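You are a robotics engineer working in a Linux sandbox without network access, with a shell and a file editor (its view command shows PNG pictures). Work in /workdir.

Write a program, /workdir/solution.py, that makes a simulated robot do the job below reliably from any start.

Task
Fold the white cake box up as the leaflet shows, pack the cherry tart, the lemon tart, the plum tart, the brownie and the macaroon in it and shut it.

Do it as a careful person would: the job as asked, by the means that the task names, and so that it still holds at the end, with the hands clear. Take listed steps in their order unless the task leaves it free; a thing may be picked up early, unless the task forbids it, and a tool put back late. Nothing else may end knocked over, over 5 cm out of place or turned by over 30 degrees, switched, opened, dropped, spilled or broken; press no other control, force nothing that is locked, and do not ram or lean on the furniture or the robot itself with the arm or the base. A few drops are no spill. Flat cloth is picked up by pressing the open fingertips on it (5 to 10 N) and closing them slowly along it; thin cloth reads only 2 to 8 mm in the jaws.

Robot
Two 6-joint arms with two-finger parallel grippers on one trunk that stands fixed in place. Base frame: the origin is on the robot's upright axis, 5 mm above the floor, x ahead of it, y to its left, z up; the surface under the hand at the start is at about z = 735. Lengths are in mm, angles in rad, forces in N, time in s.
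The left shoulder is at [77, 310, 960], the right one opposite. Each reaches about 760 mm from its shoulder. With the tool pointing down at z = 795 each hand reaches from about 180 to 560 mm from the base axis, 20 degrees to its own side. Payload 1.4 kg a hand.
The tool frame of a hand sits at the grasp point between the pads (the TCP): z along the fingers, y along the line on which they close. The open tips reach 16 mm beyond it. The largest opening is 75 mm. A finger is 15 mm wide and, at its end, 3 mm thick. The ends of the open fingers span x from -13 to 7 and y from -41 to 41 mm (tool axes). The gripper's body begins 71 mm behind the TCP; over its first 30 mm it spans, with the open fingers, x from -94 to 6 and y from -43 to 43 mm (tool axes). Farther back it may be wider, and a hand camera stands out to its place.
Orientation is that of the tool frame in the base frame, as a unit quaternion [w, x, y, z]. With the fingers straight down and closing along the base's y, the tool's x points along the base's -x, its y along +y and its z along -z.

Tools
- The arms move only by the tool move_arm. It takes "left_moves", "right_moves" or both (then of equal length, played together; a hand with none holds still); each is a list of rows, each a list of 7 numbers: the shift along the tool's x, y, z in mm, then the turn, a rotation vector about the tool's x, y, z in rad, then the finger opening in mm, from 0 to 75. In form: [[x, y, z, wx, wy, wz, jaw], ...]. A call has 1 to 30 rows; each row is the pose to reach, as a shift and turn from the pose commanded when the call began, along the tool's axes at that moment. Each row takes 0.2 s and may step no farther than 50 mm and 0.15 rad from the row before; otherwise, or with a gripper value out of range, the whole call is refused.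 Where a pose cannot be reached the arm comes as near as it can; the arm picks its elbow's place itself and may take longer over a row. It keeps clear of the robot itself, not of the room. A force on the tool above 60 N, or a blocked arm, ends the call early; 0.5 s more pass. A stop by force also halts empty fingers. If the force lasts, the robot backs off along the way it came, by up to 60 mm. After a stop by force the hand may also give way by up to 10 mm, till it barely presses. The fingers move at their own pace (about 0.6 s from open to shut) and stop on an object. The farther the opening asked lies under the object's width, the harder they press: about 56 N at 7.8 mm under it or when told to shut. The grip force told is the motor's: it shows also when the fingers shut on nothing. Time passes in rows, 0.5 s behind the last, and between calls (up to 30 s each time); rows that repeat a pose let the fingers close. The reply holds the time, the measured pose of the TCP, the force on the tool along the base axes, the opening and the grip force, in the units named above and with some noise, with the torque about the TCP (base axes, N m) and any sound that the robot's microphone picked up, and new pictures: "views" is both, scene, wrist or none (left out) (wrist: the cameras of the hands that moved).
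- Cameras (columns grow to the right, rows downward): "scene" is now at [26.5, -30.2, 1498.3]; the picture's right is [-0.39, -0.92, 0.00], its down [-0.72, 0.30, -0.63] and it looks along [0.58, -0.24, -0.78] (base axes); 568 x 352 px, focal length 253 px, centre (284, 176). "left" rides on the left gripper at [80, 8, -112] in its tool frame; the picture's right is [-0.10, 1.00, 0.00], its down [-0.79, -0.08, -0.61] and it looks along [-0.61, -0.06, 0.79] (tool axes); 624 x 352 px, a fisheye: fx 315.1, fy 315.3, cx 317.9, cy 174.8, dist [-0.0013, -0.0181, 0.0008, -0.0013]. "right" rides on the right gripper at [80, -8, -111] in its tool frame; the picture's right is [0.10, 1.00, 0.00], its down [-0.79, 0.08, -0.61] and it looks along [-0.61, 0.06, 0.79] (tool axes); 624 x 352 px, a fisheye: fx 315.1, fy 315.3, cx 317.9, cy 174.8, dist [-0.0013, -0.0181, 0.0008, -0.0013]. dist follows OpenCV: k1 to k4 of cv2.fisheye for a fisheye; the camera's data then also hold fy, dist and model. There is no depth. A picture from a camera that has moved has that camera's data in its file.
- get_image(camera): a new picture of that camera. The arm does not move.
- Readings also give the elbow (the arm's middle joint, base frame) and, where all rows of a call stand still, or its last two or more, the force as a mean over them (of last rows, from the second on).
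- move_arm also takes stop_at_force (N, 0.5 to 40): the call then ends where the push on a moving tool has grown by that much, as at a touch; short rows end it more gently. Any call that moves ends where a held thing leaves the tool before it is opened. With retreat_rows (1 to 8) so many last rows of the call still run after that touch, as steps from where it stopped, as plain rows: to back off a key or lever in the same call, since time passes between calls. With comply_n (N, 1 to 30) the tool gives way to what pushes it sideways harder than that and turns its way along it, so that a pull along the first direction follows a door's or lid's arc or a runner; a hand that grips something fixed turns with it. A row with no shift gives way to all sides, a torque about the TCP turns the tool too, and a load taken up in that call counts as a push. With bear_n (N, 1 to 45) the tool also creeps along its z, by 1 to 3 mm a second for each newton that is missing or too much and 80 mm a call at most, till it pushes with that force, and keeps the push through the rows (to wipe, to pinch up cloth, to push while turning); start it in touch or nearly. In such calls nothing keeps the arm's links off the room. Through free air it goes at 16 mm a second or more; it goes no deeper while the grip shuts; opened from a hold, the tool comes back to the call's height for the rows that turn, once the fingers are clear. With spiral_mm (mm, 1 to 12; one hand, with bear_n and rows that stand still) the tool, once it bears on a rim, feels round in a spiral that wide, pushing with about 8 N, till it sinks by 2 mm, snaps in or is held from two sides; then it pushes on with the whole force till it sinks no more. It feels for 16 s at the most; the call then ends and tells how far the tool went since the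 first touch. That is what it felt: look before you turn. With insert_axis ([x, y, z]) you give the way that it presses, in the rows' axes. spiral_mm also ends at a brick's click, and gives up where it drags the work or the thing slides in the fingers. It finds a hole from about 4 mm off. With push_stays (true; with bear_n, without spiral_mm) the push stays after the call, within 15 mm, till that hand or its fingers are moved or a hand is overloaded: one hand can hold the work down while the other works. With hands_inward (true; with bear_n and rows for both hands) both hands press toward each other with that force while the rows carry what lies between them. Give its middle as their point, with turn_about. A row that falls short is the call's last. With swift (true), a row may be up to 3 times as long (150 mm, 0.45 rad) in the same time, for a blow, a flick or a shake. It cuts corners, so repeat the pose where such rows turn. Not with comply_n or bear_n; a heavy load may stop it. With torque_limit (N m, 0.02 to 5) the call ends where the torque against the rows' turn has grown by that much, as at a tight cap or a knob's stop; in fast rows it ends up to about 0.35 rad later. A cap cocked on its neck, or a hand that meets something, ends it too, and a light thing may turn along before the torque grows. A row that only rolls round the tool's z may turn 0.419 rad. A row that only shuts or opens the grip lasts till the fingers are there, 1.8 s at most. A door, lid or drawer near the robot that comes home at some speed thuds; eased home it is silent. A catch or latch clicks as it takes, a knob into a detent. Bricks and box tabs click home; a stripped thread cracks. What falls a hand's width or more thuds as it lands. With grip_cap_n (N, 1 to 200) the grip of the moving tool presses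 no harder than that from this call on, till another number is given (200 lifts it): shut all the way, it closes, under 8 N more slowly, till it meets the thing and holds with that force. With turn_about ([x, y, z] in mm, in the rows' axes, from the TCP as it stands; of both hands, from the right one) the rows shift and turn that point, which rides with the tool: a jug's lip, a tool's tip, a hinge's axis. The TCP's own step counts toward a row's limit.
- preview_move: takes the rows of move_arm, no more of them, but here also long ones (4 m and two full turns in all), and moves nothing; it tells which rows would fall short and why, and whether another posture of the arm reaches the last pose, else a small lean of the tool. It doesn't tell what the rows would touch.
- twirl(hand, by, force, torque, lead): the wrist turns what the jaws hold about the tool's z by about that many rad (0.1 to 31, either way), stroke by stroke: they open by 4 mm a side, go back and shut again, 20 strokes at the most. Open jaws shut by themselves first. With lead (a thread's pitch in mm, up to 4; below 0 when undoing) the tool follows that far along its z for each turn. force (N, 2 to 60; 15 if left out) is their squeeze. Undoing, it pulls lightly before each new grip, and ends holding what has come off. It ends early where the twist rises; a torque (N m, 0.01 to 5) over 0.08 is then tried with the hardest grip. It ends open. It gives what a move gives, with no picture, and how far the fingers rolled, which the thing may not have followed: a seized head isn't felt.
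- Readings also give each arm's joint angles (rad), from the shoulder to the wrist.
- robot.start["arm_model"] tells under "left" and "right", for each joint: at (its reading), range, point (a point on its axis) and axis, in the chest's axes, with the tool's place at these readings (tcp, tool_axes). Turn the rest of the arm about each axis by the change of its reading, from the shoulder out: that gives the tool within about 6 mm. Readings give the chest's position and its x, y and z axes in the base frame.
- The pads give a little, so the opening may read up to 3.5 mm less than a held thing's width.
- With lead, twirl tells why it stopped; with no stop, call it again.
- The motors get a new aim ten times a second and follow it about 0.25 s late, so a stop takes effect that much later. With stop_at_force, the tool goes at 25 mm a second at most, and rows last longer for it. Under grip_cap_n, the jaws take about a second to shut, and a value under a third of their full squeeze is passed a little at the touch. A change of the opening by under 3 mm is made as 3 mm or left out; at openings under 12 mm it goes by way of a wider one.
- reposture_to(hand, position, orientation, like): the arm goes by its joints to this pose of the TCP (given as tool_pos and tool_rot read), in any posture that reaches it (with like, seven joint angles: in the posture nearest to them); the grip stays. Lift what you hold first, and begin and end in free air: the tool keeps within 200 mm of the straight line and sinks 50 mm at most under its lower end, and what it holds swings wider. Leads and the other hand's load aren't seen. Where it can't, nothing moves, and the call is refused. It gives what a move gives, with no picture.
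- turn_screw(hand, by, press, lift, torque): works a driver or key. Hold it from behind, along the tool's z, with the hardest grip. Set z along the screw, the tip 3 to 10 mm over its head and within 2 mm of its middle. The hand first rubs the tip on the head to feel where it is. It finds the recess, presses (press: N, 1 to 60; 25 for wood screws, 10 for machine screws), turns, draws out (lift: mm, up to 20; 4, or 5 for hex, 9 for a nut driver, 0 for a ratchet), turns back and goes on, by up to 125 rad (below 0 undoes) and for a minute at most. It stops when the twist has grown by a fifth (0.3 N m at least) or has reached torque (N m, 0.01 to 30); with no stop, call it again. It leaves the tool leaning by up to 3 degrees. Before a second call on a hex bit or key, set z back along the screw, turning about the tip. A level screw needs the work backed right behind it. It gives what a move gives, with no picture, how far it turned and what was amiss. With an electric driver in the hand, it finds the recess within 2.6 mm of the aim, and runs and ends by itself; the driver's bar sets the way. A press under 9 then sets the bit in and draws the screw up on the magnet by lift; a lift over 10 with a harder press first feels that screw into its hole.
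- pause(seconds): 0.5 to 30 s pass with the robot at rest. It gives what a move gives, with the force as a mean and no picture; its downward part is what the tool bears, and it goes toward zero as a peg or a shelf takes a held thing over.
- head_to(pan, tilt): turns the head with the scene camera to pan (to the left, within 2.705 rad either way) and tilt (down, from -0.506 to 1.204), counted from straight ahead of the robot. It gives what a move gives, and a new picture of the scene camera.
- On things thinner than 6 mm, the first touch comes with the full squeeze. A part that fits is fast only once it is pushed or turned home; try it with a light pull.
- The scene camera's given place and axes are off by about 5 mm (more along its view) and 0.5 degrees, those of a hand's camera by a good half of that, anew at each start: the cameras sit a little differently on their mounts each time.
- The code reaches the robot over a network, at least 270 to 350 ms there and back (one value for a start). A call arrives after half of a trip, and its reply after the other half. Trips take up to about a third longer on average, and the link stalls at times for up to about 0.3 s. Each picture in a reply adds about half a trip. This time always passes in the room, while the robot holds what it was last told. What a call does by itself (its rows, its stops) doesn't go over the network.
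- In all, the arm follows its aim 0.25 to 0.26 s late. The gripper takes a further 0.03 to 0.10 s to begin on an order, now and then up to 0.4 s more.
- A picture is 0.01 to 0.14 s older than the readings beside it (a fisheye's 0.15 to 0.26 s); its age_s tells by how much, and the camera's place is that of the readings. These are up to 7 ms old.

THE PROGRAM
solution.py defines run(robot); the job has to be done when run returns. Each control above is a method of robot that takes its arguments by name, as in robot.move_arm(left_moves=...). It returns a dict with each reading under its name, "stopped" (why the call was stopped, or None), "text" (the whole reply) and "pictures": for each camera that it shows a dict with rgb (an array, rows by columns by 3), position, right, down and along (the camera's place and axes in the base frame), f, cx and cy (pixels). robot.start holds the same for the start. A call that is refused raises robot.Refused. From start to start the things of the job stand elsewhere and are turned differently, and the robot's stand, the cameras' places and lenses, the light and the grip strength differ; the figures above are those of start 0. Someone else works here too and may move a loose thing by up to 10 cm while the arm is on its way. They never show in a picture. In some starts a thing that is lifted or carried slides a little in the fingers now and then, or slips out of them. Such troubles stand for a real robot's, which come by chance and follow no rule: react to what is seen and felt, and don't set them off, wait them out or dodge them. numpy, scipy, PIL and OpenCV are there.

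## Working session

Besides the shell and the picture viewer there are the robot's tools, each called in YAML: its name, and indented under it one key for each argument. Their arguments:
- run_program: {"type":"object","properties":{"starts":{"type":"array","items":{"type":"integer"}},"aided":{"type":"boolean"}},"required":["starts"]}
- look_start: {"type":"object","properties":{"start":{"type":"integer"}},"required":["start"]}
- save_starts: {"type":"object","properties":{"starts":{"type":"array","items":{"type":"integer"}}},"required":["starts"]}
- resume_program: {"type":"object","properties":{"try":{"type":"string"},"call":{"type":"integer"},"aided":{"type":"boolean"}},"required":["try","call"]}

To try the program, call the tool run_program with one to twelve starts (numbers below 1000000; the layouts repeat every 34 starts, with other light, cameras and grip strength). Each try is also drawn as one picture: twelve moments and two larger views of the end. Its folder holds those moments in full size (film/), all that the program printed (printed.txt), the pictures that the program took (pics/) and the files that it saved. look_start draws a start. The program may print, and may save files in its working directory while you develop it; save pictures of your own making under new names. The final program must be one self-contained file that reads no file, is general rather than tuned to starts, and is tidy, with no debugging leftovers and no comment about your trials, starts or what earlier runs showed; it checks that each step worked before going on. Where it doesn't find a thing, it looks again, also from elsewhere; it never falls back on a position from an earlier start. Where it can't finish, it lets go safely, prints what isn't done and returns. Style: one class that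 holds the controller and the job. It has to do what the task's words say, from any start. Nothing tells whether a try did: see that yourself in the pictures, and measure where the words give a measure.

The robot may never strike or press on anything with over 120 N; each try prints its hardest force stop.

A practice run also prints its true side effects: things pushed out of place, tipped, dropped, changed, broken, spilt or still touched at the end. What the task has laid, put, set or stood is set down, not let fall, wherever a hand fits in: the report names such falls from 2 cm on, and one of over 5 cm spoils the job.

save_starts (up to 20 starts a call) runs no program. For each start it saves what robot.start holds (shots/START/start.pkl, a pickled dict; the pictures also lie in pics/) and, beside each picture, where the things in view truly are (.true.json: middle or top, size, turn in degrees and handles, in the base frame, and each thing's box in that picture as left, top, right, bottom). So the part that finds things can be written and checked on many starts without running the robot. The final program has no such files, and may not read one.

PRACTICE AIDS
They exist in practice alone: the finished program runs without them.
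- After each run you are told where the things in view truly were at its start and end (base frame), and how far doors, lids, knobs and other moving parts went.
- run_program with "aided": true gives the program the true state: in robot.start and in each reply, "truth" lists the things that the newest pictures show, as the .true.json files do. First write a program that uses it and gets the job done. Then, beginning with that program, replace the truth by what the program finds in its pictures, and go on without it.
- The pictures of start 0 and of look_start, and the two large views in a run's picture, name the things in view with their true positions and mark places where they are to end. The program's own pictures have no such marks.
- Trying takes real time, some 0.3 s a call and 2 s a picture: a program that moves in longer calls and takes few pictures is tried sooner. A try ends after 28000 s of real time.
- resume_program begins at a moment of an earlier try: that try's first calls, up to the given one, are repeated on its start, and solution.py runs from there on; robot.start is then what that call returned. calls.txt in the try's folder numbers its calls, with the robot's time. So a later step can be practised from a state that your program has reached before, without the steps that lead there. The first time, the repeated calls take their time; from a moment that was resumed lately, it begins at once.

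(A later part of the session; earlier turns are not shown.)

```bash
cd /workdir/dev; ls; cat mk.sh; cat p6_pack.py
```

```text
an1.py
an2.py
an3.py
an4.py
an5.py
an6.py
an7.py
an8.py
an_arms.py
base0.py
bx.py
c.py
cam.py
dbg.py
e_dent.py
e_dr.py
e_ear.py
e_ear2.py
e_flat.py
e_grip.py
e_grip2.py
e_grip3.py
e_l0.py
e_l1.py
e_mu.py
e_part.py
e_pr.py
e_roll.py
e_shut.py
e_sq.py
e_stub.py
e_var.py
e_x.py
earsim.py
ed.py
en.py
er.py
exp.py
exp1.py
exp_arms.py
exp_click.py
exp_horn.py
exp_lift.py
exp_lift2.py
exp_pack.py
exp_roll.py
exp_shut.py
exp_stroke.py
exp_stroke2.py
exp_tuck.py
fake.py
fk.sh
fl.py
gq.py
gr.py
gs.py
gv.py
jt.py
kin.py
lib.py
logs.py
lp.py
ls.py
ls2.py
mac.py
map.py
mk.sh
mont.py
mv.py
nt.sh
old
old_p1.txt
ortho.py
ov.py
p0_head.py
p1_arm.py
p2_see.py
p3_survey.py
p4_fold.py
p5_plan.py
p6_pack.py
p7_shut.py
p8_job.py
part.sh
pd.py
pd2.py
pd3.py
pl.py
pr.py
pt.py
reach.py
rl.py
sk.py
sm.sh
sq.sh
st_bend.py
st_first.py
t_.py
t_col.py
t_drag.py
t_far.py
t_find.py
t_first.py
t_inner.py
t_like.py
t_near.py
t_pack.py
t_press.py
t_roll.py
t_roll2.py
t_see.py
t_shut.py
t_tex.py
t_x.py
tab.py
tab2.py
tips.py
tk.py
tp.py
tr.py
truetip.py
vis.py
zoom.py
#!/bin/bash
# mk.sh [expfile] [run folder, call number to resume after]
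cd /workdir; cat dev/p[0-9]*_*.py dev/dbg.py > dev/lib.py; cat dev/lib.py ${1:-dev/exp.py} > solution.py
if [ -n "$2" ]; then python3 - "$2" "$3" >> solution.py <<'P'
import sys,pickle,base64,zlib
L=pickle.load(open(sys.argv[1]+'/log.pkl','rb')); e=[e for _,_,e in L if e and e['n']==int(sys.argv[2])+1][0]
print('STATE=%r'%base64.b64encode(zlib.compress(pickle.dumps(e['pre']))))
P
fi
python3 -c "import solution"

    # ------------------------------------------------------------------ finding the pastries

    def learn_white(self, view):
        """Notes the colour in which a camera shows the empty floor of the box."""
        floor = apply(self.box(), self.skin['floor'])[None, :, :2]
        rgb, shown = self.from_above(view, floor, self.x[2] + CARD)
        if shown.mean() > .3:
            self.white.setdefault(view[0], np.median(rgb[shown], 0))

    @staticmethod
    def mottling(brightness):
        """From 0 where a close picture is as smooth as the board to 1 where it is as mottled as the macaroon."""
        grain = np.abs(cv2.GaussianBlur(brightness, (0, 0), 1.3) - cv2.GaussianBlur(brightness, (0, 0), 2.6))
        grain = cv2.medianBlur(np.clip(4000 * grain, 0, 255).astype(np.uint8), 15)
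        return np.interp(cv2.erode(grain, cv2.getStructuringElement(cv2.MORPH_ELLIPSE, (15, 15))), (28, 45), (0, 1))

    def looks(self, view, kind):
        """For each pixel its colour, and how much that is like a pastry's: from -1 to 1, and 0 where it is hidden."""
        name, picture, _, mask = view
        red, green, blue = np.log((cv2.GaussianBlur(picture['rgb'].astype(np.float32), (0, 0), .7) + 8) / (self.white[name] + 8)).T
        colour = np.array([red - green, green - blue, (red + green + blue) / 3]).T
        odds = {each: (1 + (((colour - mean) / spread) ** 2).sum(2) / 12) ** -7.5 / np.prod(spread)
                for each, (mean, spread) in COLOURS.items()}
        own = odds[kind] + sum(odds[each] for each in IN_GLARE.get(kind, ())) / 2
        if kind == 'macaroon' and name != 'scene':
            own = own + self.mottling(colour[..., 2]) * (odds['board'] + odds['crust'])
        likeness = (2 * own / (sum(odds.values()) + .02) - 1) * (1 - mask)
        return np.dstack([colour, np.pad(likeness[1:-1, 1:-1], 1)]).astype(np.float32)

    def spot(self, view, kind, places):
        """How well a pastry shows at the best of the places (x, y, z, yaw), and that place made exact."""
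        looks, camera = self.looks(view, kind), self.camera(*view[:2])

        def pixels(points):
            return project(view[1], apply(inverse(camera), points))

        def merits(spots, near):
            face = PASTRIES[kind].face @ about(UP, near[3]).T
            rim = face[ConvexHull(pixels(near[:3] + face), qhull_options='QJ').vertices]
            rim, middle = finer([*rim, rim[0]], 32 // len(rim) or 1)[1:], (rim.max(0) + rim.min(0)) / 2
            rings = np.array([sample(looks, pixels(spots[:, None] + middle + scale * (rim - middle)))
                              for scale in (.35, .7, .86, .95, 1.05, 1.14, 1.3, 1.6)])
            patch = (rings[:4, ..., 3] - rings[4:, ..., 3]).mean((0, 2)) / 2
            edge = np.linalg.norm((rings[3] - rings[4]) * [2, 2, 1, 0], axis=2)
            return patch * (.6 + .8 * (edge / (edge + .5)).mean(1))

        likeness = sample(cv2.blur(looks[..., 3], (5, 5)), pixels(places[None, :, :3] + PASTRIES[kind].face.mean(0)))[0]
        places = places[np.argsort(-likeness)[:1500]]
        best = places[merits(places[:, :3], np.median(places[:30], 0)).argmax()]
        axes = np.array([[1, 0, 0], [0, 1, 0], 3 * unit(best[:3] + 15 * UP - camera[:3, 3]) * (view[0] != 'scene')])
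        level, shifts = best[2], np.array(list(product((0, -1, 1, -2, 2), repeat=3))) @ axes
        for size in (3, 1.5, 1.5, .7):
            spots, trials = best[:3] + size * shifts, []
            for turn in range(-4, 5) if kind == 'brownie' else [0]:
                near = best + [0, 0, 0, 3.5 * size * turn]
                merit = merits(spots, near) - ((spots[:, 2] - level) / 30) ** 2
                trials.append((merit.max(), np.r_[spots[merit.argmax()], near[3]]))
            merit, best = max(trials, key=lambda trial: trial[0])
        return merit, best

    def contents(self):
        """Points all over the pastries that are in the box."""
        return apply(self.box(), np.vstack([np.zeros((0, 3)), *self.packed.values()]))

    @staticmethod
    def pastry_points(kind, place):
        return apply(pose(about(UP, place[3]), place[:3]), filled(PASTRIES[kind].body))

    def in_box(self, places):
        return np.all(np.abs((places[..., :2] - self.x[:2]) @ self.box()[:2, :2]) < PANELS['floor'][3][1], -1)

    def stowed(self, kind, place):
        """Whether a pastry lies where the lid's wings and flap will pass it. At the last try anywhere in the box has to do."""
        points = apply(inverse(self.box()), self.pastry_points(kind, place))
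        return inside(UNDER_LID, points).all() or self.failures == TRIES - 1 and self.in_box(place)

    def note_pastry(self, kind, place):
        self.loose.pop(kind, None)
        if self.stowed(kind, place):
            self.packed[kind] = apply(inverse(self.box()), self.pastry_points(kind, place))
        else:
            self.loose[kind] = place

    def find_pastries(self, view):
        """Looks all over the table for the pastries that are not yet known to be in the box."""
        level = self.x[2] + np.where(self.in_box(GRID), CARD, BOARD * self.board)
        places, self.loose = np.dstack([GRID, level, 0 * level])[::2, ::2][self.table[::2, ::2] > 0], {}
        for kind in PASTRIES:
            if kind not in self.packed:
                taken = np.vstack([self.contents(), *(self.pastry_points(*item) for item in self.loose.items())])
                merit, place = self.spot(view, kind, places[cdist(places[:, :2], taken[::3, :2]).min(1, initial=99) > 12])
                if merit > .17:
                    self.note_pastry(kind, place)

    def find_near(self, hand, reply, kind, place):
        """Finds a pastry exactly in a hand's picture, close to where it should be."""
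        places = np.array([[dx, dy, 0, 0] for dx, dy in product(range(-36, 37, 4), repeat=2)]) + place
        merit, found = self.spot(self.views({hand: reply['pictures'][hand]})[0], kind, places)
        if merit < .19 or np.linalg.norm(found[:2] - place[:2]) > 25:
            raise Trouble(f'the {kind} is not where it was')
        self.note_pastry(kind, found)

    # ------------------------------------------------------------------ packing

    @staticmethod
    def gripping(grasp, height, jaw):
        R = about(UP, grasp.heading) @ about([0, 1, 0], -grasp.pitch) @ np.diag([-1., 1, -1])
        point = np.add(grasp[:3], [*polar(-grasp.short, grasp.heading), grasp.waist + grasp.pitch / 12 + height])
        return Way(pose(R, point) @ pose(p=5 * UP - TIP), float(jaw))

    def carrying(self, start, end, jaw):
        """Waypoints that take a held pastry up from one grasp and across to above another."""
        return [self.gripping(Grasp(*grasp)._replace(z=self.x[2] + CARRY), 0, jaw) for grasp in np.linspace(start, end, 7)]

    @staticmethod
    def grasps(hand, place, step, manner):
        """Grasps at a place (x, y, z, yaw), a step apart in heading; those that point away from the shoulder first."""
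        out = place[:3] - SHOULDER[hand]
        natural = np.degrees(np.arctan2(out[1], out[0]))
        turns = np.arange(-180, 180, step) + (place[3] - natural) % step
        return [Grasp(*place[:3], natural + turn, *manner) for turn in sorted(turns, key=abs) if abs(turn) < 110]

    def grasp_room(self, hand, grasp, jaw, points, table):
        """The room for a hand at a pastry. Little has to do, and at a pinch the hand may graze what lies about."""
        ways = [self.gripping(grasp, height, jaw) for height in (0, 25, 55)]
        least = min(apply(ways[0].pose, np.vstack(BODY))[:, 2].min() - table, *(self.ease(hand, way) for way in ways))
        for way in ways:
            if least > -5:
                least = min(least, self.clearance(hand, way, points, PARKED[OTHER[hand]]))
        return 1 + (3.5 if least > 0 else .2) * least

    def berth(self, hand, kind):
        """The next free place in the box: the corners, from the one farthest from the hand's shoulder, then the middle."""
        berths = apply(self.box(), np.insert(np.multiply(BERTHS, (.9 if kind == 'brownie' else 1., 1)), 2, CARD, 1))
        berths[:4] = berths[np.argsort(-np.linalg.norm(berths[:4] - SHOULDER[hand], axis=1))]
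        return berths[cdist(berths[:, :2], self.contents()[:, :2]).min(1, initial=27).argmax()]

    def pack_stances(self, kind, hands=HANDS, shift=np.zeros(3)):
        """The hand, its grasp of a pastry where that lies, and its grasp where it sets it down in the box.

        The shift tells how far from where the head saw them the things round the pastry lie for the hand.
        A hand that leans far sees the pastry badly, so that counts as too little room if moving the box could spare it.
        """
        if kind not in self.loose or self.stowed(kind, self.loose[kind]):
            return AMPLE, None
        place, width, chosen, upright = self.loose[kind], PASTRIES[kind].width, {}, []
        board = np.insert(GRID[self.board & (np.linalg.norm(GRID + shift[:2] - place[:2], axis=2) > 60)][::5], 2, self.x[2] + BOARD, 1)
        points = np.vstack([self.scenery['standing'], self.box_points(), self.contents(), board,
                            *(self.pastry_points(*item) for item in self.loose.items() if item[0] != kind)])
        points = points[points[:, 2] > self.x[2] + 6]

        def room(option):
            hand, (pitch, short) = option
            manner = pitch, short, PASTRIES[kind].waist
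            least, start = self.roomiest(self.grasps(hand, place, 90 if kind == 'brownie' else 15, manner),
                                         lambda grasp: self.grasp_room(hand, grasp, width + 24, points + shift, self.x[2] + shift[2]))
            if least < 0:
                return least

            def end_room(end):
                own = self.grasp_room(hand, end, width + 12, points, self.x[2])
                return own if own < 0 else min(own, 3.5 * self.room(hand, self.carrying(start, end, width), points))

            own, end = self.roomiest(self.grasps(hand, np.r_[self.berth(hand, kind), 0], 15, (min(pitch, 48), *manner[1:])), end_room)
            chosen[option] = (hand, start, end)
            upright.append(pitch < 50 and least > 3 * ENOUGH)
            return min(least, own, ENOUGH - 1 if pitch > 50 and any(upright) else own)

        hands = sorted(hands, key=lambda hand: np.linalg.norm(place[:3] - SHOULDER[hand]))
        least, option = self.roomiest([*product(hands, product((25, 35, 15, 44, 5), [0])),
                                       *product(hands, [(52, 0), (59, 0), (59, 6), (59, 11)])], room)
        return least, chosen.get(option)

    def set_jaws(self, hand, jaw, rows):
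        """Moves the jaws with a light grip while the arm stands still."""
        way = self.goal[hand] = self.goal[hand]._replace(jaw=float(jaw))
        if self.call('move_arm', grip_cap_n=2.5, **{hand + '_moves': [[0.] * 6 + [way.jaw]] * rows})['stopped']:
            self.note_halt(HANDS)
            self.move(**{hand: [way]})

    def holds(self, hand, force=.4):
        return self.reading[hand + '_gripper_width'] > 18 and self.reading[hand + '_grasp_force'] > force

    def close_on(self, hand, kind, way):
        """Brings the open jaws exactly to a waypoint round a pastry, and shuts them till they just hold it.

        Jaws that shut in one go overshoot, so they close on a brittle pastry step by step. As they make
        no small moves, each step goes by way of a wider opening.
        """
        aim = way.pose
        for _ in range(3):
            self.move(**{hand: [way._replace(pose=aim)]}, speed=80, hold=1)
            error = gap(self.tool(hand), way.pose)[:3]
            if np.linalg.norm(error) < 1.6:
                break
            aim = pose(p=np.clip(.8 * error, -4, 4)) @ aim
            if self.solve(hand, aim) is None:
                break
        if PASTRIES[kind].brittle:
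            for jaw in PASTRIES[kind].width - np.arange(-.5, 9, .4):
                self.set_jaws(hand, jaw + 4.5, 2)
                self.set_jaws(hand, jaw, 4)
                if self.holds(hand, 1.5):
                    break
        else:
            self.set_jaws(hand, TIGHTEST * PASTRIES[kind].width - .6 * self.failures, 9)
        if not self.holds(hand):
            raise Trouble(f'the jaws did not close on the {kind}')

    def take(self, kind):
        """Looks at a pastry with one hand, from ever closer, and grips it. Returns the hand and the grasps, as pack_stances does."""
        hands, seen = HANDS, self.loose[kind][:3].copy()
        for looks in range(6):
            room, choice = self.pack_stances(kind, hands, self.loose[kind][:3] - seen)
            if room < 0 or choice is None:
                raise Trouble(f'no hand gets at the {kind}')
            hand, start, _ = choice
            at = partial(self.gripping, start, jaw=PASTRIES[kind].width + 24)
            hands, above = [hand], at(max(30 if looks else 50, start.pitch))
            off = np.linalg.norm(gap(self.goal[hand].pose, above.pose) * [1, 1, 1, 40, 40, 40])
            if looks > 1 and off < 6 * looks:
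                self.move(**{hand: [above]}, speed=80)
                self.close_on(hand, kind, at(0))
                return choice
            self.calibrate(hand)
            self.park(OTHER[hand])
            reply = self.move(**{hand: [above] if off < 45 else self.route(hand, above.pose, above.jaw)}, hold=2, views='wrist')
            self.find_near(hand, reply, kind, np.r_[self.loose[kind][:2], seen[2], self.loose[kind][3]])
        raise Trouble(f'the {kind} keeps moving')

    def set_down(self, hand, kind, grasp):
        at, jaw = partial(self.gripping, grasp), self.goal[hand].jaw
        self.move(**{hand: [self.carrying(grasp, grasp, jaw)[0], at(10, jaw), at(-2, jaw)._replace(speed=25)]}, speed=80, hold=1)
        jaw = PASTRIES[kind].width + 12
        return self.move(**{hand: [at(0, jaw)] * 6 + [at(40, jaw), at(52, 70)]}, speed=80, hold=2, views='wrist')

    def pack(self, kind, _):
        """Takes a pastry from wherever it lies now and sets it down in the box."""
        self.park(*HANDS)
        reply = self.call('get_image', camera='scene')
        self.see(reply)
        self.find_pastries(self.views(reply['pictures'])[0])
        if kind in self.loose:
            hand, start, end = self.take(kind)
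            berth, across = apply(inverse(self.box()), end[:3]), self.carrying(start, end, self.goal[hand].jaw)
            reply = self.move(**{hand: across}, speed=110, hold=2, views='both')
            if not self.holds(hand):
                raise Trouble(f'the {kind} slipped out of the jaws')
            try:
                self.see(reply)
                if np.linalg.norm(apply(self.box(), berth) - end[:3]) > 25:
                    raise Trouble('the box has moved')
            except Trouble:
                self.move(**{hand: across[::-1]}, speed=110)
                self.set_down(hand, kind, start)
                raise
            end = Grasp(*apply(self.box(), berth), *end[3:])
            self.find_near(hand, self.set_down(hand, kind, end), kind, np.array(end[:4]))
        if kind not in self.packed:
            raise Trouble(f'the {kind} is not seen well inside the box')
```

```bash
cd /workdir/dev; cat p0_head.py; cat e_grip3.py
```

```text
"""Folds the cake box as its leaflet shows, packs the five pastries in it and shuts it.

Lengths are in mm and poses are 4x4 matrices. The box frame has its origin on the table under the
middle of the box's floor, u towards the box's right side, v towards its back and z up.
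"""
import re
from collections import namedtuple
from contextlib import suppress
from functools import cache, partial
from itertools import product

import cv2
import numpy as np
from scipy.spatial import ConvexHull
from scipy.spatial.distance import cdist
from scipy.spatial.transform import Rotation

HANDS = ('left', 'right')
OTHER = {'left': 'right', 'right': 'left'}
UP = np.array([0., 0., 1.])


def rotation(vector):
    return cv2.Rodrigues(np.asarray(vector, float))[0]


def rotvec(matrix):
    return Rotation.from_matrix(matrix).as_rotvec()


def unit(v):
    v = np.asarray(v, float)
    return v / (np.linalg.norm(v, axis=-1, keepdims=True) + 1e-12)


def about(axis, degrees):
    return rotation(unit(axis) * np.radians(degrees))


def pose(R=np.eye(3), p=(0, 0, 0)):
    M = np.eye(4)
    M[:3, :3], M[:3, 3] = R, p
    return M


def inverse(M):
    return pose(M[:3, :3].T, -M[:3, :3].T @ M[:3, 3])


def apply(M, points):
    return np.asarray(points, float) @ M[:3, :3].T + M[:3, 3]


def nudged(M, twist):
    """The pose shifted by twist[:3] and turned on the spot by twist[3:]."""
    return pose(rotation(twist[3:]) @ M[:3, :3], M[:3, 3] + twist[:3])


def gap(A, B):
    """The twist that nudges pose A into pose B."""
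    return np.r_[B[:3, 3] - A[:3, 3], rotvec(B[:3, :3] @ A[:3, :3].T)]


def inside(polygon, points):
    a = np.asarray(polygon, float)
    b = np.roll(a, -1, 0)
    x, y = points[:, 0, None], points[:, 1, None]
    cross = (b[:, 0] - a[:, 0]) * (y - a[:, 1]) / (b[:, 1] - a[:, 1] + 1e-12) + a[:, 0]
    return (((a[:, 1] > y) != (b[:, 1] > y)) & (x < cross)).sum(1) % 2 == 1


def project(picture, points):
    """Pixels of points that are given in the camera's own frame."""
    x, y, z = points[..., 0], points[..., 1], points[..., 2]
    if picture.get('model') == 'fisheye':
        r = np.hypot(x, y) + 1e-9
        angle = np.arctan2(r, z)
        scale = angle * np.polyval([*picture['dist'][::-1], 1], np.minimum(angle, 1.4) ** 2) / r
    else:
        scale = 1 / np.maximum(z, 1.)
    return np.stack([picture['cx'] + picture['f'] * scale * x,
                     picture['cy'] + picture.get('fy', picture['f']) * scale * y], -1)


def rays(picture, pixels):
    """Unit rays through pixels, in the camera's own frame."""
    pixels = np.asarray(pixels, float)
    x = (pixels[..., 0] - picture['cx']) / picture['f']
    y = (pixels[..., 1] - picture['cy']) / picture.get('fy', picture['f'])
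    if picture.get('model') != 'fisheye':
        return unit(np.stack([x, y, np.ones_like(x)], -1))
    angle = r = np.hypot(x, y) + 1e-9
    for _ in range(6):
        angle = r / np.polyval([*picture['dist'][::-1], 1], angle ** 2)
    return np.stack([np.sin(angle) * x / r, np.sin(angle) * y / r, np.cos(angle)], -1)


def sample(image, pixels):
    pixels = np.asarray(pixels, np.float32)
    return cv2.remap(image, pixels[..., 0], pixels[..., 1], cv2.INTER_LINEAR, borderMode=cv2.BORDER_REPLICATE)


def corners(low, high):
    return np.array([[x, y, z] for x in (low[0], high[0]) for y in (low[1], high[1]) for z in (low[2], high[2])], float)


def filled(vertices):
    """Points along the edges of a convex body."""
    pairs = np.unique(np.sort(ConvexHull(vertices).simplices[:, [[0, 1], [1, 2], [2, 0]]].reshape(-1, 2)), axis=0)
    return np.unique(np.vstack([np.linspace(a, b, int(np.linalg.norm(b - a) / 18) + 2) for a, b in vertices[pairs]]), axis=0)


def finer(path, parts):
    """The path with each leg cut into parts."""
    path = np.array(path, float)
    return np.vstack([path[:1], *np.linspace(path[:-1], path[1:], parts + 1, axis=1)[:, 1:]])


def polar(radius, degrees):
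    return radius * np.array([np.cos(np.radians(degrees)), np.sin(np.radians(degrees))])


def wrapped(radians):
    return (radians + np.pi) % (2 * np.pi) - np.pi


# A grid of places (x, y) on and around the table, CELL apart.
CELL = 4.
GRID = np.stack(np.meshgrid(np.arange(0, 1100, CELL), np.arange(-900, 760, CELL), indexing='ij'), -1)


def cells(points):
    """Column and row of places in the grid."""
    return (np.asarray(points)[..., 1::-1] - GRID[0, 0, ::-1]) / CELL


def disc(radius):
    return cv2.getStructuringElement(cv2.MORPH_ELLIPSE, (2 * radius + 1,) * 2)


def grown(mask, radius):
    return cv2.dilate(mask.astype(np.uint8), disc(radius)) > 0


def opened(mask, radius):
    return grown(~grown(~mask, radius), radius)


def depth(mask):
    """For each cell of the grid how far it lies inside the mask."""
    inner, outer = (cv2.distanceTransform(part.astype(np.uint8), cv2.DIST_L2, 5) for part in (mask, ~mask))
    return CELL * (inner - outer)


def largest_patch(mask):
    count, labels = cv2.connectedComponents(mask.astype(np.uint8))
    return mask & (labels == np.bincount(labels.ravel(), mask.ravel(), count).argmax())


def convex(mask):
    if not mask.any():
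        return mask
    return cv2.fillConvexPoly(mask.astype(np.uint8), cv2.convexHull(np.argwhere(mask)[:, ::-1].astype(np.int32)), 1) > 0


def beyond_edge(score):
    """The cells beyond the straight line that cuts the most negative score off the near side of the grid."""
    def cut(degrees):
        steps = ((GRID @ polar(1, degrees) + 900) / CELL).astype(int)
        total = np.cumsum(np.bincount(steps.ravel(), score.ravel()))
        return total.min(), steps > total.argmin()

    return min(map(cut, range(-50, 51)), key=lambda option: option[0])[1]


def blank_panels():
    """name: (parent, point on the crease, direction away from the crease, outline), on the flat blank."""
    def both(half):
        return half + [(-u, v) for u, v in half[::-1]]

    panels = {
        'floor': (None, None, None, both([(96.5, -86.5), (96.5, 86.5)])),
        'front': ('floor', (0, -86.5), (0, -1), both([(97.7, -127.7), (97.7, -86.5)])),
        'top': ('front', (0, -127.7), (0, -1), both([(93.7, -134.5), (93.7, -127.7)])),
        'inner': ('top', (0, -134.5), (0, -1), both([(37.5, -173.4), (37.5, -176.1), (72, -176.1), (72, -173.4),
                                                     (91.7, -173.4), (93, -134.5)])),
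        'back': ('floor', (0, 86.5), (0, 1), both([(96.5, 86.5), (96.5, 127.5)])),
        'lid': ('back', (0, 127.5), (0, 1), both([(92.3, 127.5), (92.3, 290.5)])),
        'flap': ('lid', (0, 290.5), (0, 1), both([(86.2, 290.5), (75.2, 323.5)]))}
    for name, s in (('R', 1), ('L', -1)):
        def mirrored(points):
            return [(s * u, v) for u, v in points][::s]

        panels['side' + name] = ('floor', (s * 96.5, 0), (s, 0), mirrored(
            [(96.5, -83.2), (137.5, -83.2), (137.5, 83.2), (96.5, 83.2)]))
        panels['fear' + name] = ('side' + name, (s * 117, -83.2), (0, -1), mirrored(
            [(99.8, -135.3), (124.3, -135.3), (135.4, -117.5), (135.4, -83.2), (99.8, -83.2)]))
        panels['bear' + name] = ('side' + name, (s * 117, 83.2), (0, 1), mirrored(
            [(99.5, 83.2), (135.4, 83.2), (135.4, 112.7), (124.3, 130.8), (99.5, 130.8)]))
        panels['wing' + name] = ('lid', (s * 92.3, 209), (s, 0), mirrored(
            [(92.3, 132), (102, 135.8), (111, 145.2), (118.3, 155.8), (124.8, 170), (124.8, 271), (92.3, 284)]))
    return panels


CARD = 3.
PANELS = blank_panels()
NAMES = list(PANELS)
LENGTH = {name: ((np.array(outline) - point) @ away).max() for name, (_, point, away, outline) in PANELS.items() if point}
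LENGTH['inner'] = 39.
SLOTS = [[(s * 36.5, -77.6), (s * 72.8, -77.6), (s * 72.8, -81.4), (s * 36.5, -81.4)][::s] for s in (1, -1)]


def turned_body(*rings, sides=16):
    """Points round a body, from its rings (radius, height)."""
    return np.array([[*polar(radius, (k + .5) * 360 / sides), z] for radius, z in rings for k in range(sides)])


# For each pastry its width, the height at which to grip it, whether it is brittle, its body and the part of it
# that shows its own colour.
Pastry = namedtuple('Pastry', 'width waist brittle body face')
TART = Pastry(46, 10, False, turned_body((19, 0), (23, 20)), turned_body((17, 20)))
PASTRIES = {'cherry tart': TART, 'lemon tart': TART, 'plum tart': TART,
            'brownie': Pastry(40, 11, False, *[turned_body((28, 0), (28, 24), sides=4)] * 2),
            'macaroon': Pastry(42, 6, True, *[turned_body((20, 0), (21, 6), (18, 16), (10, 23), (1, 25))] * 2)}

# The thickness of their board, the height at which they are carried, and the share of its width to which a soft one may be squeezed.
BOARD, CARRY, TIGHTEST = 12., 62., .79

# Places (u, v) for them in the box, and the room there.
BERTHS = [(-48, 41), (-48, -30), (48, 41), (48, -30), (0, 6), (0, 46), (0, -35), (-52, 6), (52, 6)]
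UNDER_LID = [(-87, -73), (87, -73), (87, 88), (-87, 88)]

# A pastry farther than FAR from both shoulders is hard to reach; the board is then drawn nearer by NUDGE.
FAR, NUDGE = 670., np.array([-36., 0, 0])

# Colours against the white card's, as logarithms of red to green, green to blue and brightness: means and spreads.
COLOURS = {'cherry tart': ((1.1, 0, -1.2), (.3, .27, .35)),
           'lemon tart': ((.19, 1.2, -.5), (.06, .27, .35)),
           'plum tart': ((.48, -.4, -1.1), (.15, .25, .35)),
           'brownie': ((.25, .1, -1.15), (.05, .06, .35)),
           'macaroon': ((.13, .24, -.1), (.045, .05, .3)),
           'crust': ((.23, .48, -.4), (.05, .1, .35)),
           'board': ((.29, .33, -.75), (.055, .09, .35)),
           'table': ((-.25, .1, -.7), (.12, .08, .45)),
           'grey': ((0, 0, -.5), (.04, .05, .7))}
IN_GLARE = {'cherry tart': ('plum tart', 'brownie'), 'plum tart': ('brownie',), 'lemon tart': ('macaroon',)}

# Weights for the logarithms of red, green and blue that tell the green table from all else.
GREEN = np.array([-.7, 1, -.3], np.float32)

# The right arm at zero angles, from the chest; the left one is its mirror image.
AXIS_POINTS = np.array([[60, -300, 0], [80, -300, 0], [80, -300, 264], [20, -300, 509], [20, -300, 583],
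                        [20, -300, 583]], float)
AXES = np.array([[0, 0, 1], [0, 1, 0], [0, 1, 0], [0, 1, 0], [1, 0, 0], [0, 1, 0]], float)
TOOL = pose(about([1, 0, 0], -90), [64, -133.7, 583])
MIRROR = {'right': np.eye(4), 'left': np.diag([1., -1, 1, 1])}
SHOULDER = {hand: apply(MIRROR[hand], AXIS_POINTS[0]) for hand in HANDS}
SPAN = np.array([[-2.58, -1.53, .3, -1.535, .04, -2.055], [3.01, 2.05, 3.05, 1.535, 3.1, 2.055]])
STIFFNESS = np.array([68, 68, 68, 8.5, 8.5, 8.5]) * 1000
MOST_GIVE = .35
JOINT_LAG = np.array([.005, .011, .010, .008, .008, .008])

# In the tool frame: one finger with the jaws shut, the rest of the hand, and the end of the fingers.
FINGER = np.array([[6.5, 0, 16], [6.5, 2.5, 16], [-5.5, 0, 16], [-5.5, 2.5, 16], [7, 0, -66], [7, 25, -66],
                   [7, 25, -50], [7, 8, -12], [-56, 0, -36], [-56, 20, -40], [-94, 0, -55], [-94, 25, -55]], float)
BODY = [corners((-94, -45, -100), (7, 45, -62)), corners((-78, -34, -190), (-10, 34, -100)),
        corners((-10, -22, -126), (95, 22, -98))]
FILLED = [filled(part) for part in [FINGER] + BODY]
TIP = np.array([.5, 0, 16])

# A waypoint: true pose, jaw opening, the push to exert there (force and moment) and speed in mm a second.
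Way = namedtuple('Way', 'pose jaw push speed', defaults=(None, np.zeros(6), None))

# How a hand stands to a crease: which way round, where along it, and how far it leans to its camera's side.
Stance = namedtuple('Stance', 'hand flip along pitch')

# How a hand presses on the card: where in the box frame, its heading, how far it leans to its camera's side, its opening.
Hold = namedtuple('Hold', 'hand u v heading pitch jaw', defaults=(75,))

# How a hand holds a pastry: the place of its foot, the way the fingers point, how far they lean and fall short of its middle,
# and the height at which they grip it.
Grasp = namedtuple('Grasp', 'x y z heading pitch short waist')

# A stroke presses this hard (N) and rolls the hand from HEEL to TILT. A crease keeps the share SET of what it was bent
# beyond FLEX. A flap counts as flat below FLAT, and its edge slides on a finger beyond STEEP (degrees).
PRESS, HEEL, TILT, SET, FLEX, FLAT, STEEP = 24., -5.5, 32., .62, 14., 8., 96.

# One try after another to prise a flat flap up: the pinch, a gentle pinch, the most press and an inward shove (N).
PRISES = [(22, 9, 30, 0), (26.5, 11, 30, 0), (26.5, 13, 37, 3.5), (19, 15, 37, 0), (23, 17, 37, 3.5)]

# For each kind of flap the angle to bend it to, the angle at which it should rest afterwards, and the least that will do.
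FOLDS = {'side': (163, 84, 75), 'top': (135, 52, 52), 'front': (84, 26, 26), 'wing': (165, 87, 83), 'flap': (112, 48, 48)}

# For the flaps that can be bent by tipping the box, the walls by which to take it.
HANDLES = {'sideR': ['sideL'], 'sideL': ['sideR'], 'wingR': ['sideL'], 'wingL': ['sideR'], 'top': ['sideR', 'sideL']}

# Angles and spreads of the creases that the locked front wall holds.
LOCKED = {'front': (89, 1), 'top': (88, 1), 'inner': (91, 1), 'sideR': (88.5, 1), 'sideL': (88.5, 1), 'fearR': (90, 1), 'fearL': (90, 1)}

# Angles from which to start looking for a panel that hangs on another one of unknown angle.
GUESSES = {'inner': (0, 30, 57, 99), 'lid': (0, 15, 30, 45, 60, 95)}

# Room to spare for a hand: no more than AMPLE is looked for, and with less than ENOUGH the box is moved.
AMPLE, ENOUGH = 20., 4.

# Where the hands wait, and the place of the box (x, y, yaw) at which both arms reach best round it.
PARKED = {hand: Way(pose(np.diag([-1., 1, -1]), [250, y, 1000]), 75.) for hand, y in zip(HANDS, (480, -480))}
WORKPLACE = np.array([415, -75, np.radians(185)])

# A step of the job and the creases that it bends: plan() gives its room and how the hands stand, do() takes the latter.
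Step = namedtuple('Step', 'what creases plan do')
TRIES = 4

# Layout of the filter's state: the box's pose, each arm's joint offsets and remaining pose error,
# the scene camera's pose error and the angles of the creases (degrees).
BOX, PLACE = slice(0, 6), [0, 1, 5]
OFFSETS = {'left': slice(6, 12), 'right': slice(18, 24)}
SLACK = {'left': slice(12, 18), 'right': slice(24, 30), 'scene': slice(30, 36)}
CREASE = {name: 35 + i for i, name in enumerate(NAMES) if i}
SLACK_SD = np.array([1.5, 1.5, 1.5, .006, .006, .006])


class Trouble(Exception):
    """A step that could not be done."""
def jaws(s,h,seq,cap):
    s.goal[h]=s.goal[h]._replace(jaw=float(seq[-1]))
    r=s.call('move_arm',grip_cap_n=cap,**{h+'_moves':[[0.]*6+[float(j)] for j in seq]})
    t=f"{seq[-1]:.1f}{r[h+'_gripper_width']-seq[-1]:+.1f}:{r[h+'_grasp_force']:.1f}"
    if r['stopped']:
        way=s.goal[h]; s.note_halt(HANDS); r=s.move(**{h:[way]}); t+=f"*{r[h+'_grasp_force']:.1f}"
    return t
def exp(s):
    s.survey(); s.draw_board()
    s.berth=lambda hand,kind: np.r_[400,60*(1 if hand=='left' else -1),s.x[2]+50]
    s.set_jaws=lambda *a: None; s.holds=lambda *a: True
    plan={'cherry tart':(46,4),'lemon tart':(44.5,4),'plum tart':(45.2,4),'brownie':(38.5,3)}
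    for kind,(first,count) in plan.items():
        out=[]
        try:
            h,start,end=s.take(kind); W=PASTRIES[kind].width; at=partial(s.gripping,start); home=s.goal[h]
            c0=np.array(s.truth[kind]['centre']); T0=s.tool(h)
            def rel(): return ','.join(f'{v:.0f}' for v in (apply(inverse(s.tool(h)),s.truth[kind]['centre'])-apply(inverse(T0),c0))[[0,2]])
            jaws(s,h,[first+3.5]*6,2.5)
            for j in first-3.1*np.arange(count):
                out.append(jaws(s,h,[j]*4,200))
                if s.reading[h+'_grasp_force']>1.4: break
            r=s.move(**{h:[at(45,j)]},speed=110,hold=1,slips=0,views='wrist'); out.append(f"up {r[h+'_gripper_width']}:{r[h+'_grasp_force']} ({rel()})")
            side=at(45,j); side=side._replace(pose=pose(p=[-60,-60,0])@side.pose)
            r=s.move(**{h:[side,at(45,j)]},speed=110,hold=1,slips=0,views='wrist'); out.append(f"{r[h+'_grasp_force']} ({rel()})")
            s.move(**{h:[at(10,j),at(-2,j)._replace(speed=25)]},speed=80,hold=1)
            s.move(**{h:[at(0,W+12)]*6+[at(52,70)]},speed=80)
            s.say('@',kind[:4],*out)
        except Trouble as t: s.say('@',kind[:4],*out,'LOST'); s.failed('x',t)
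```

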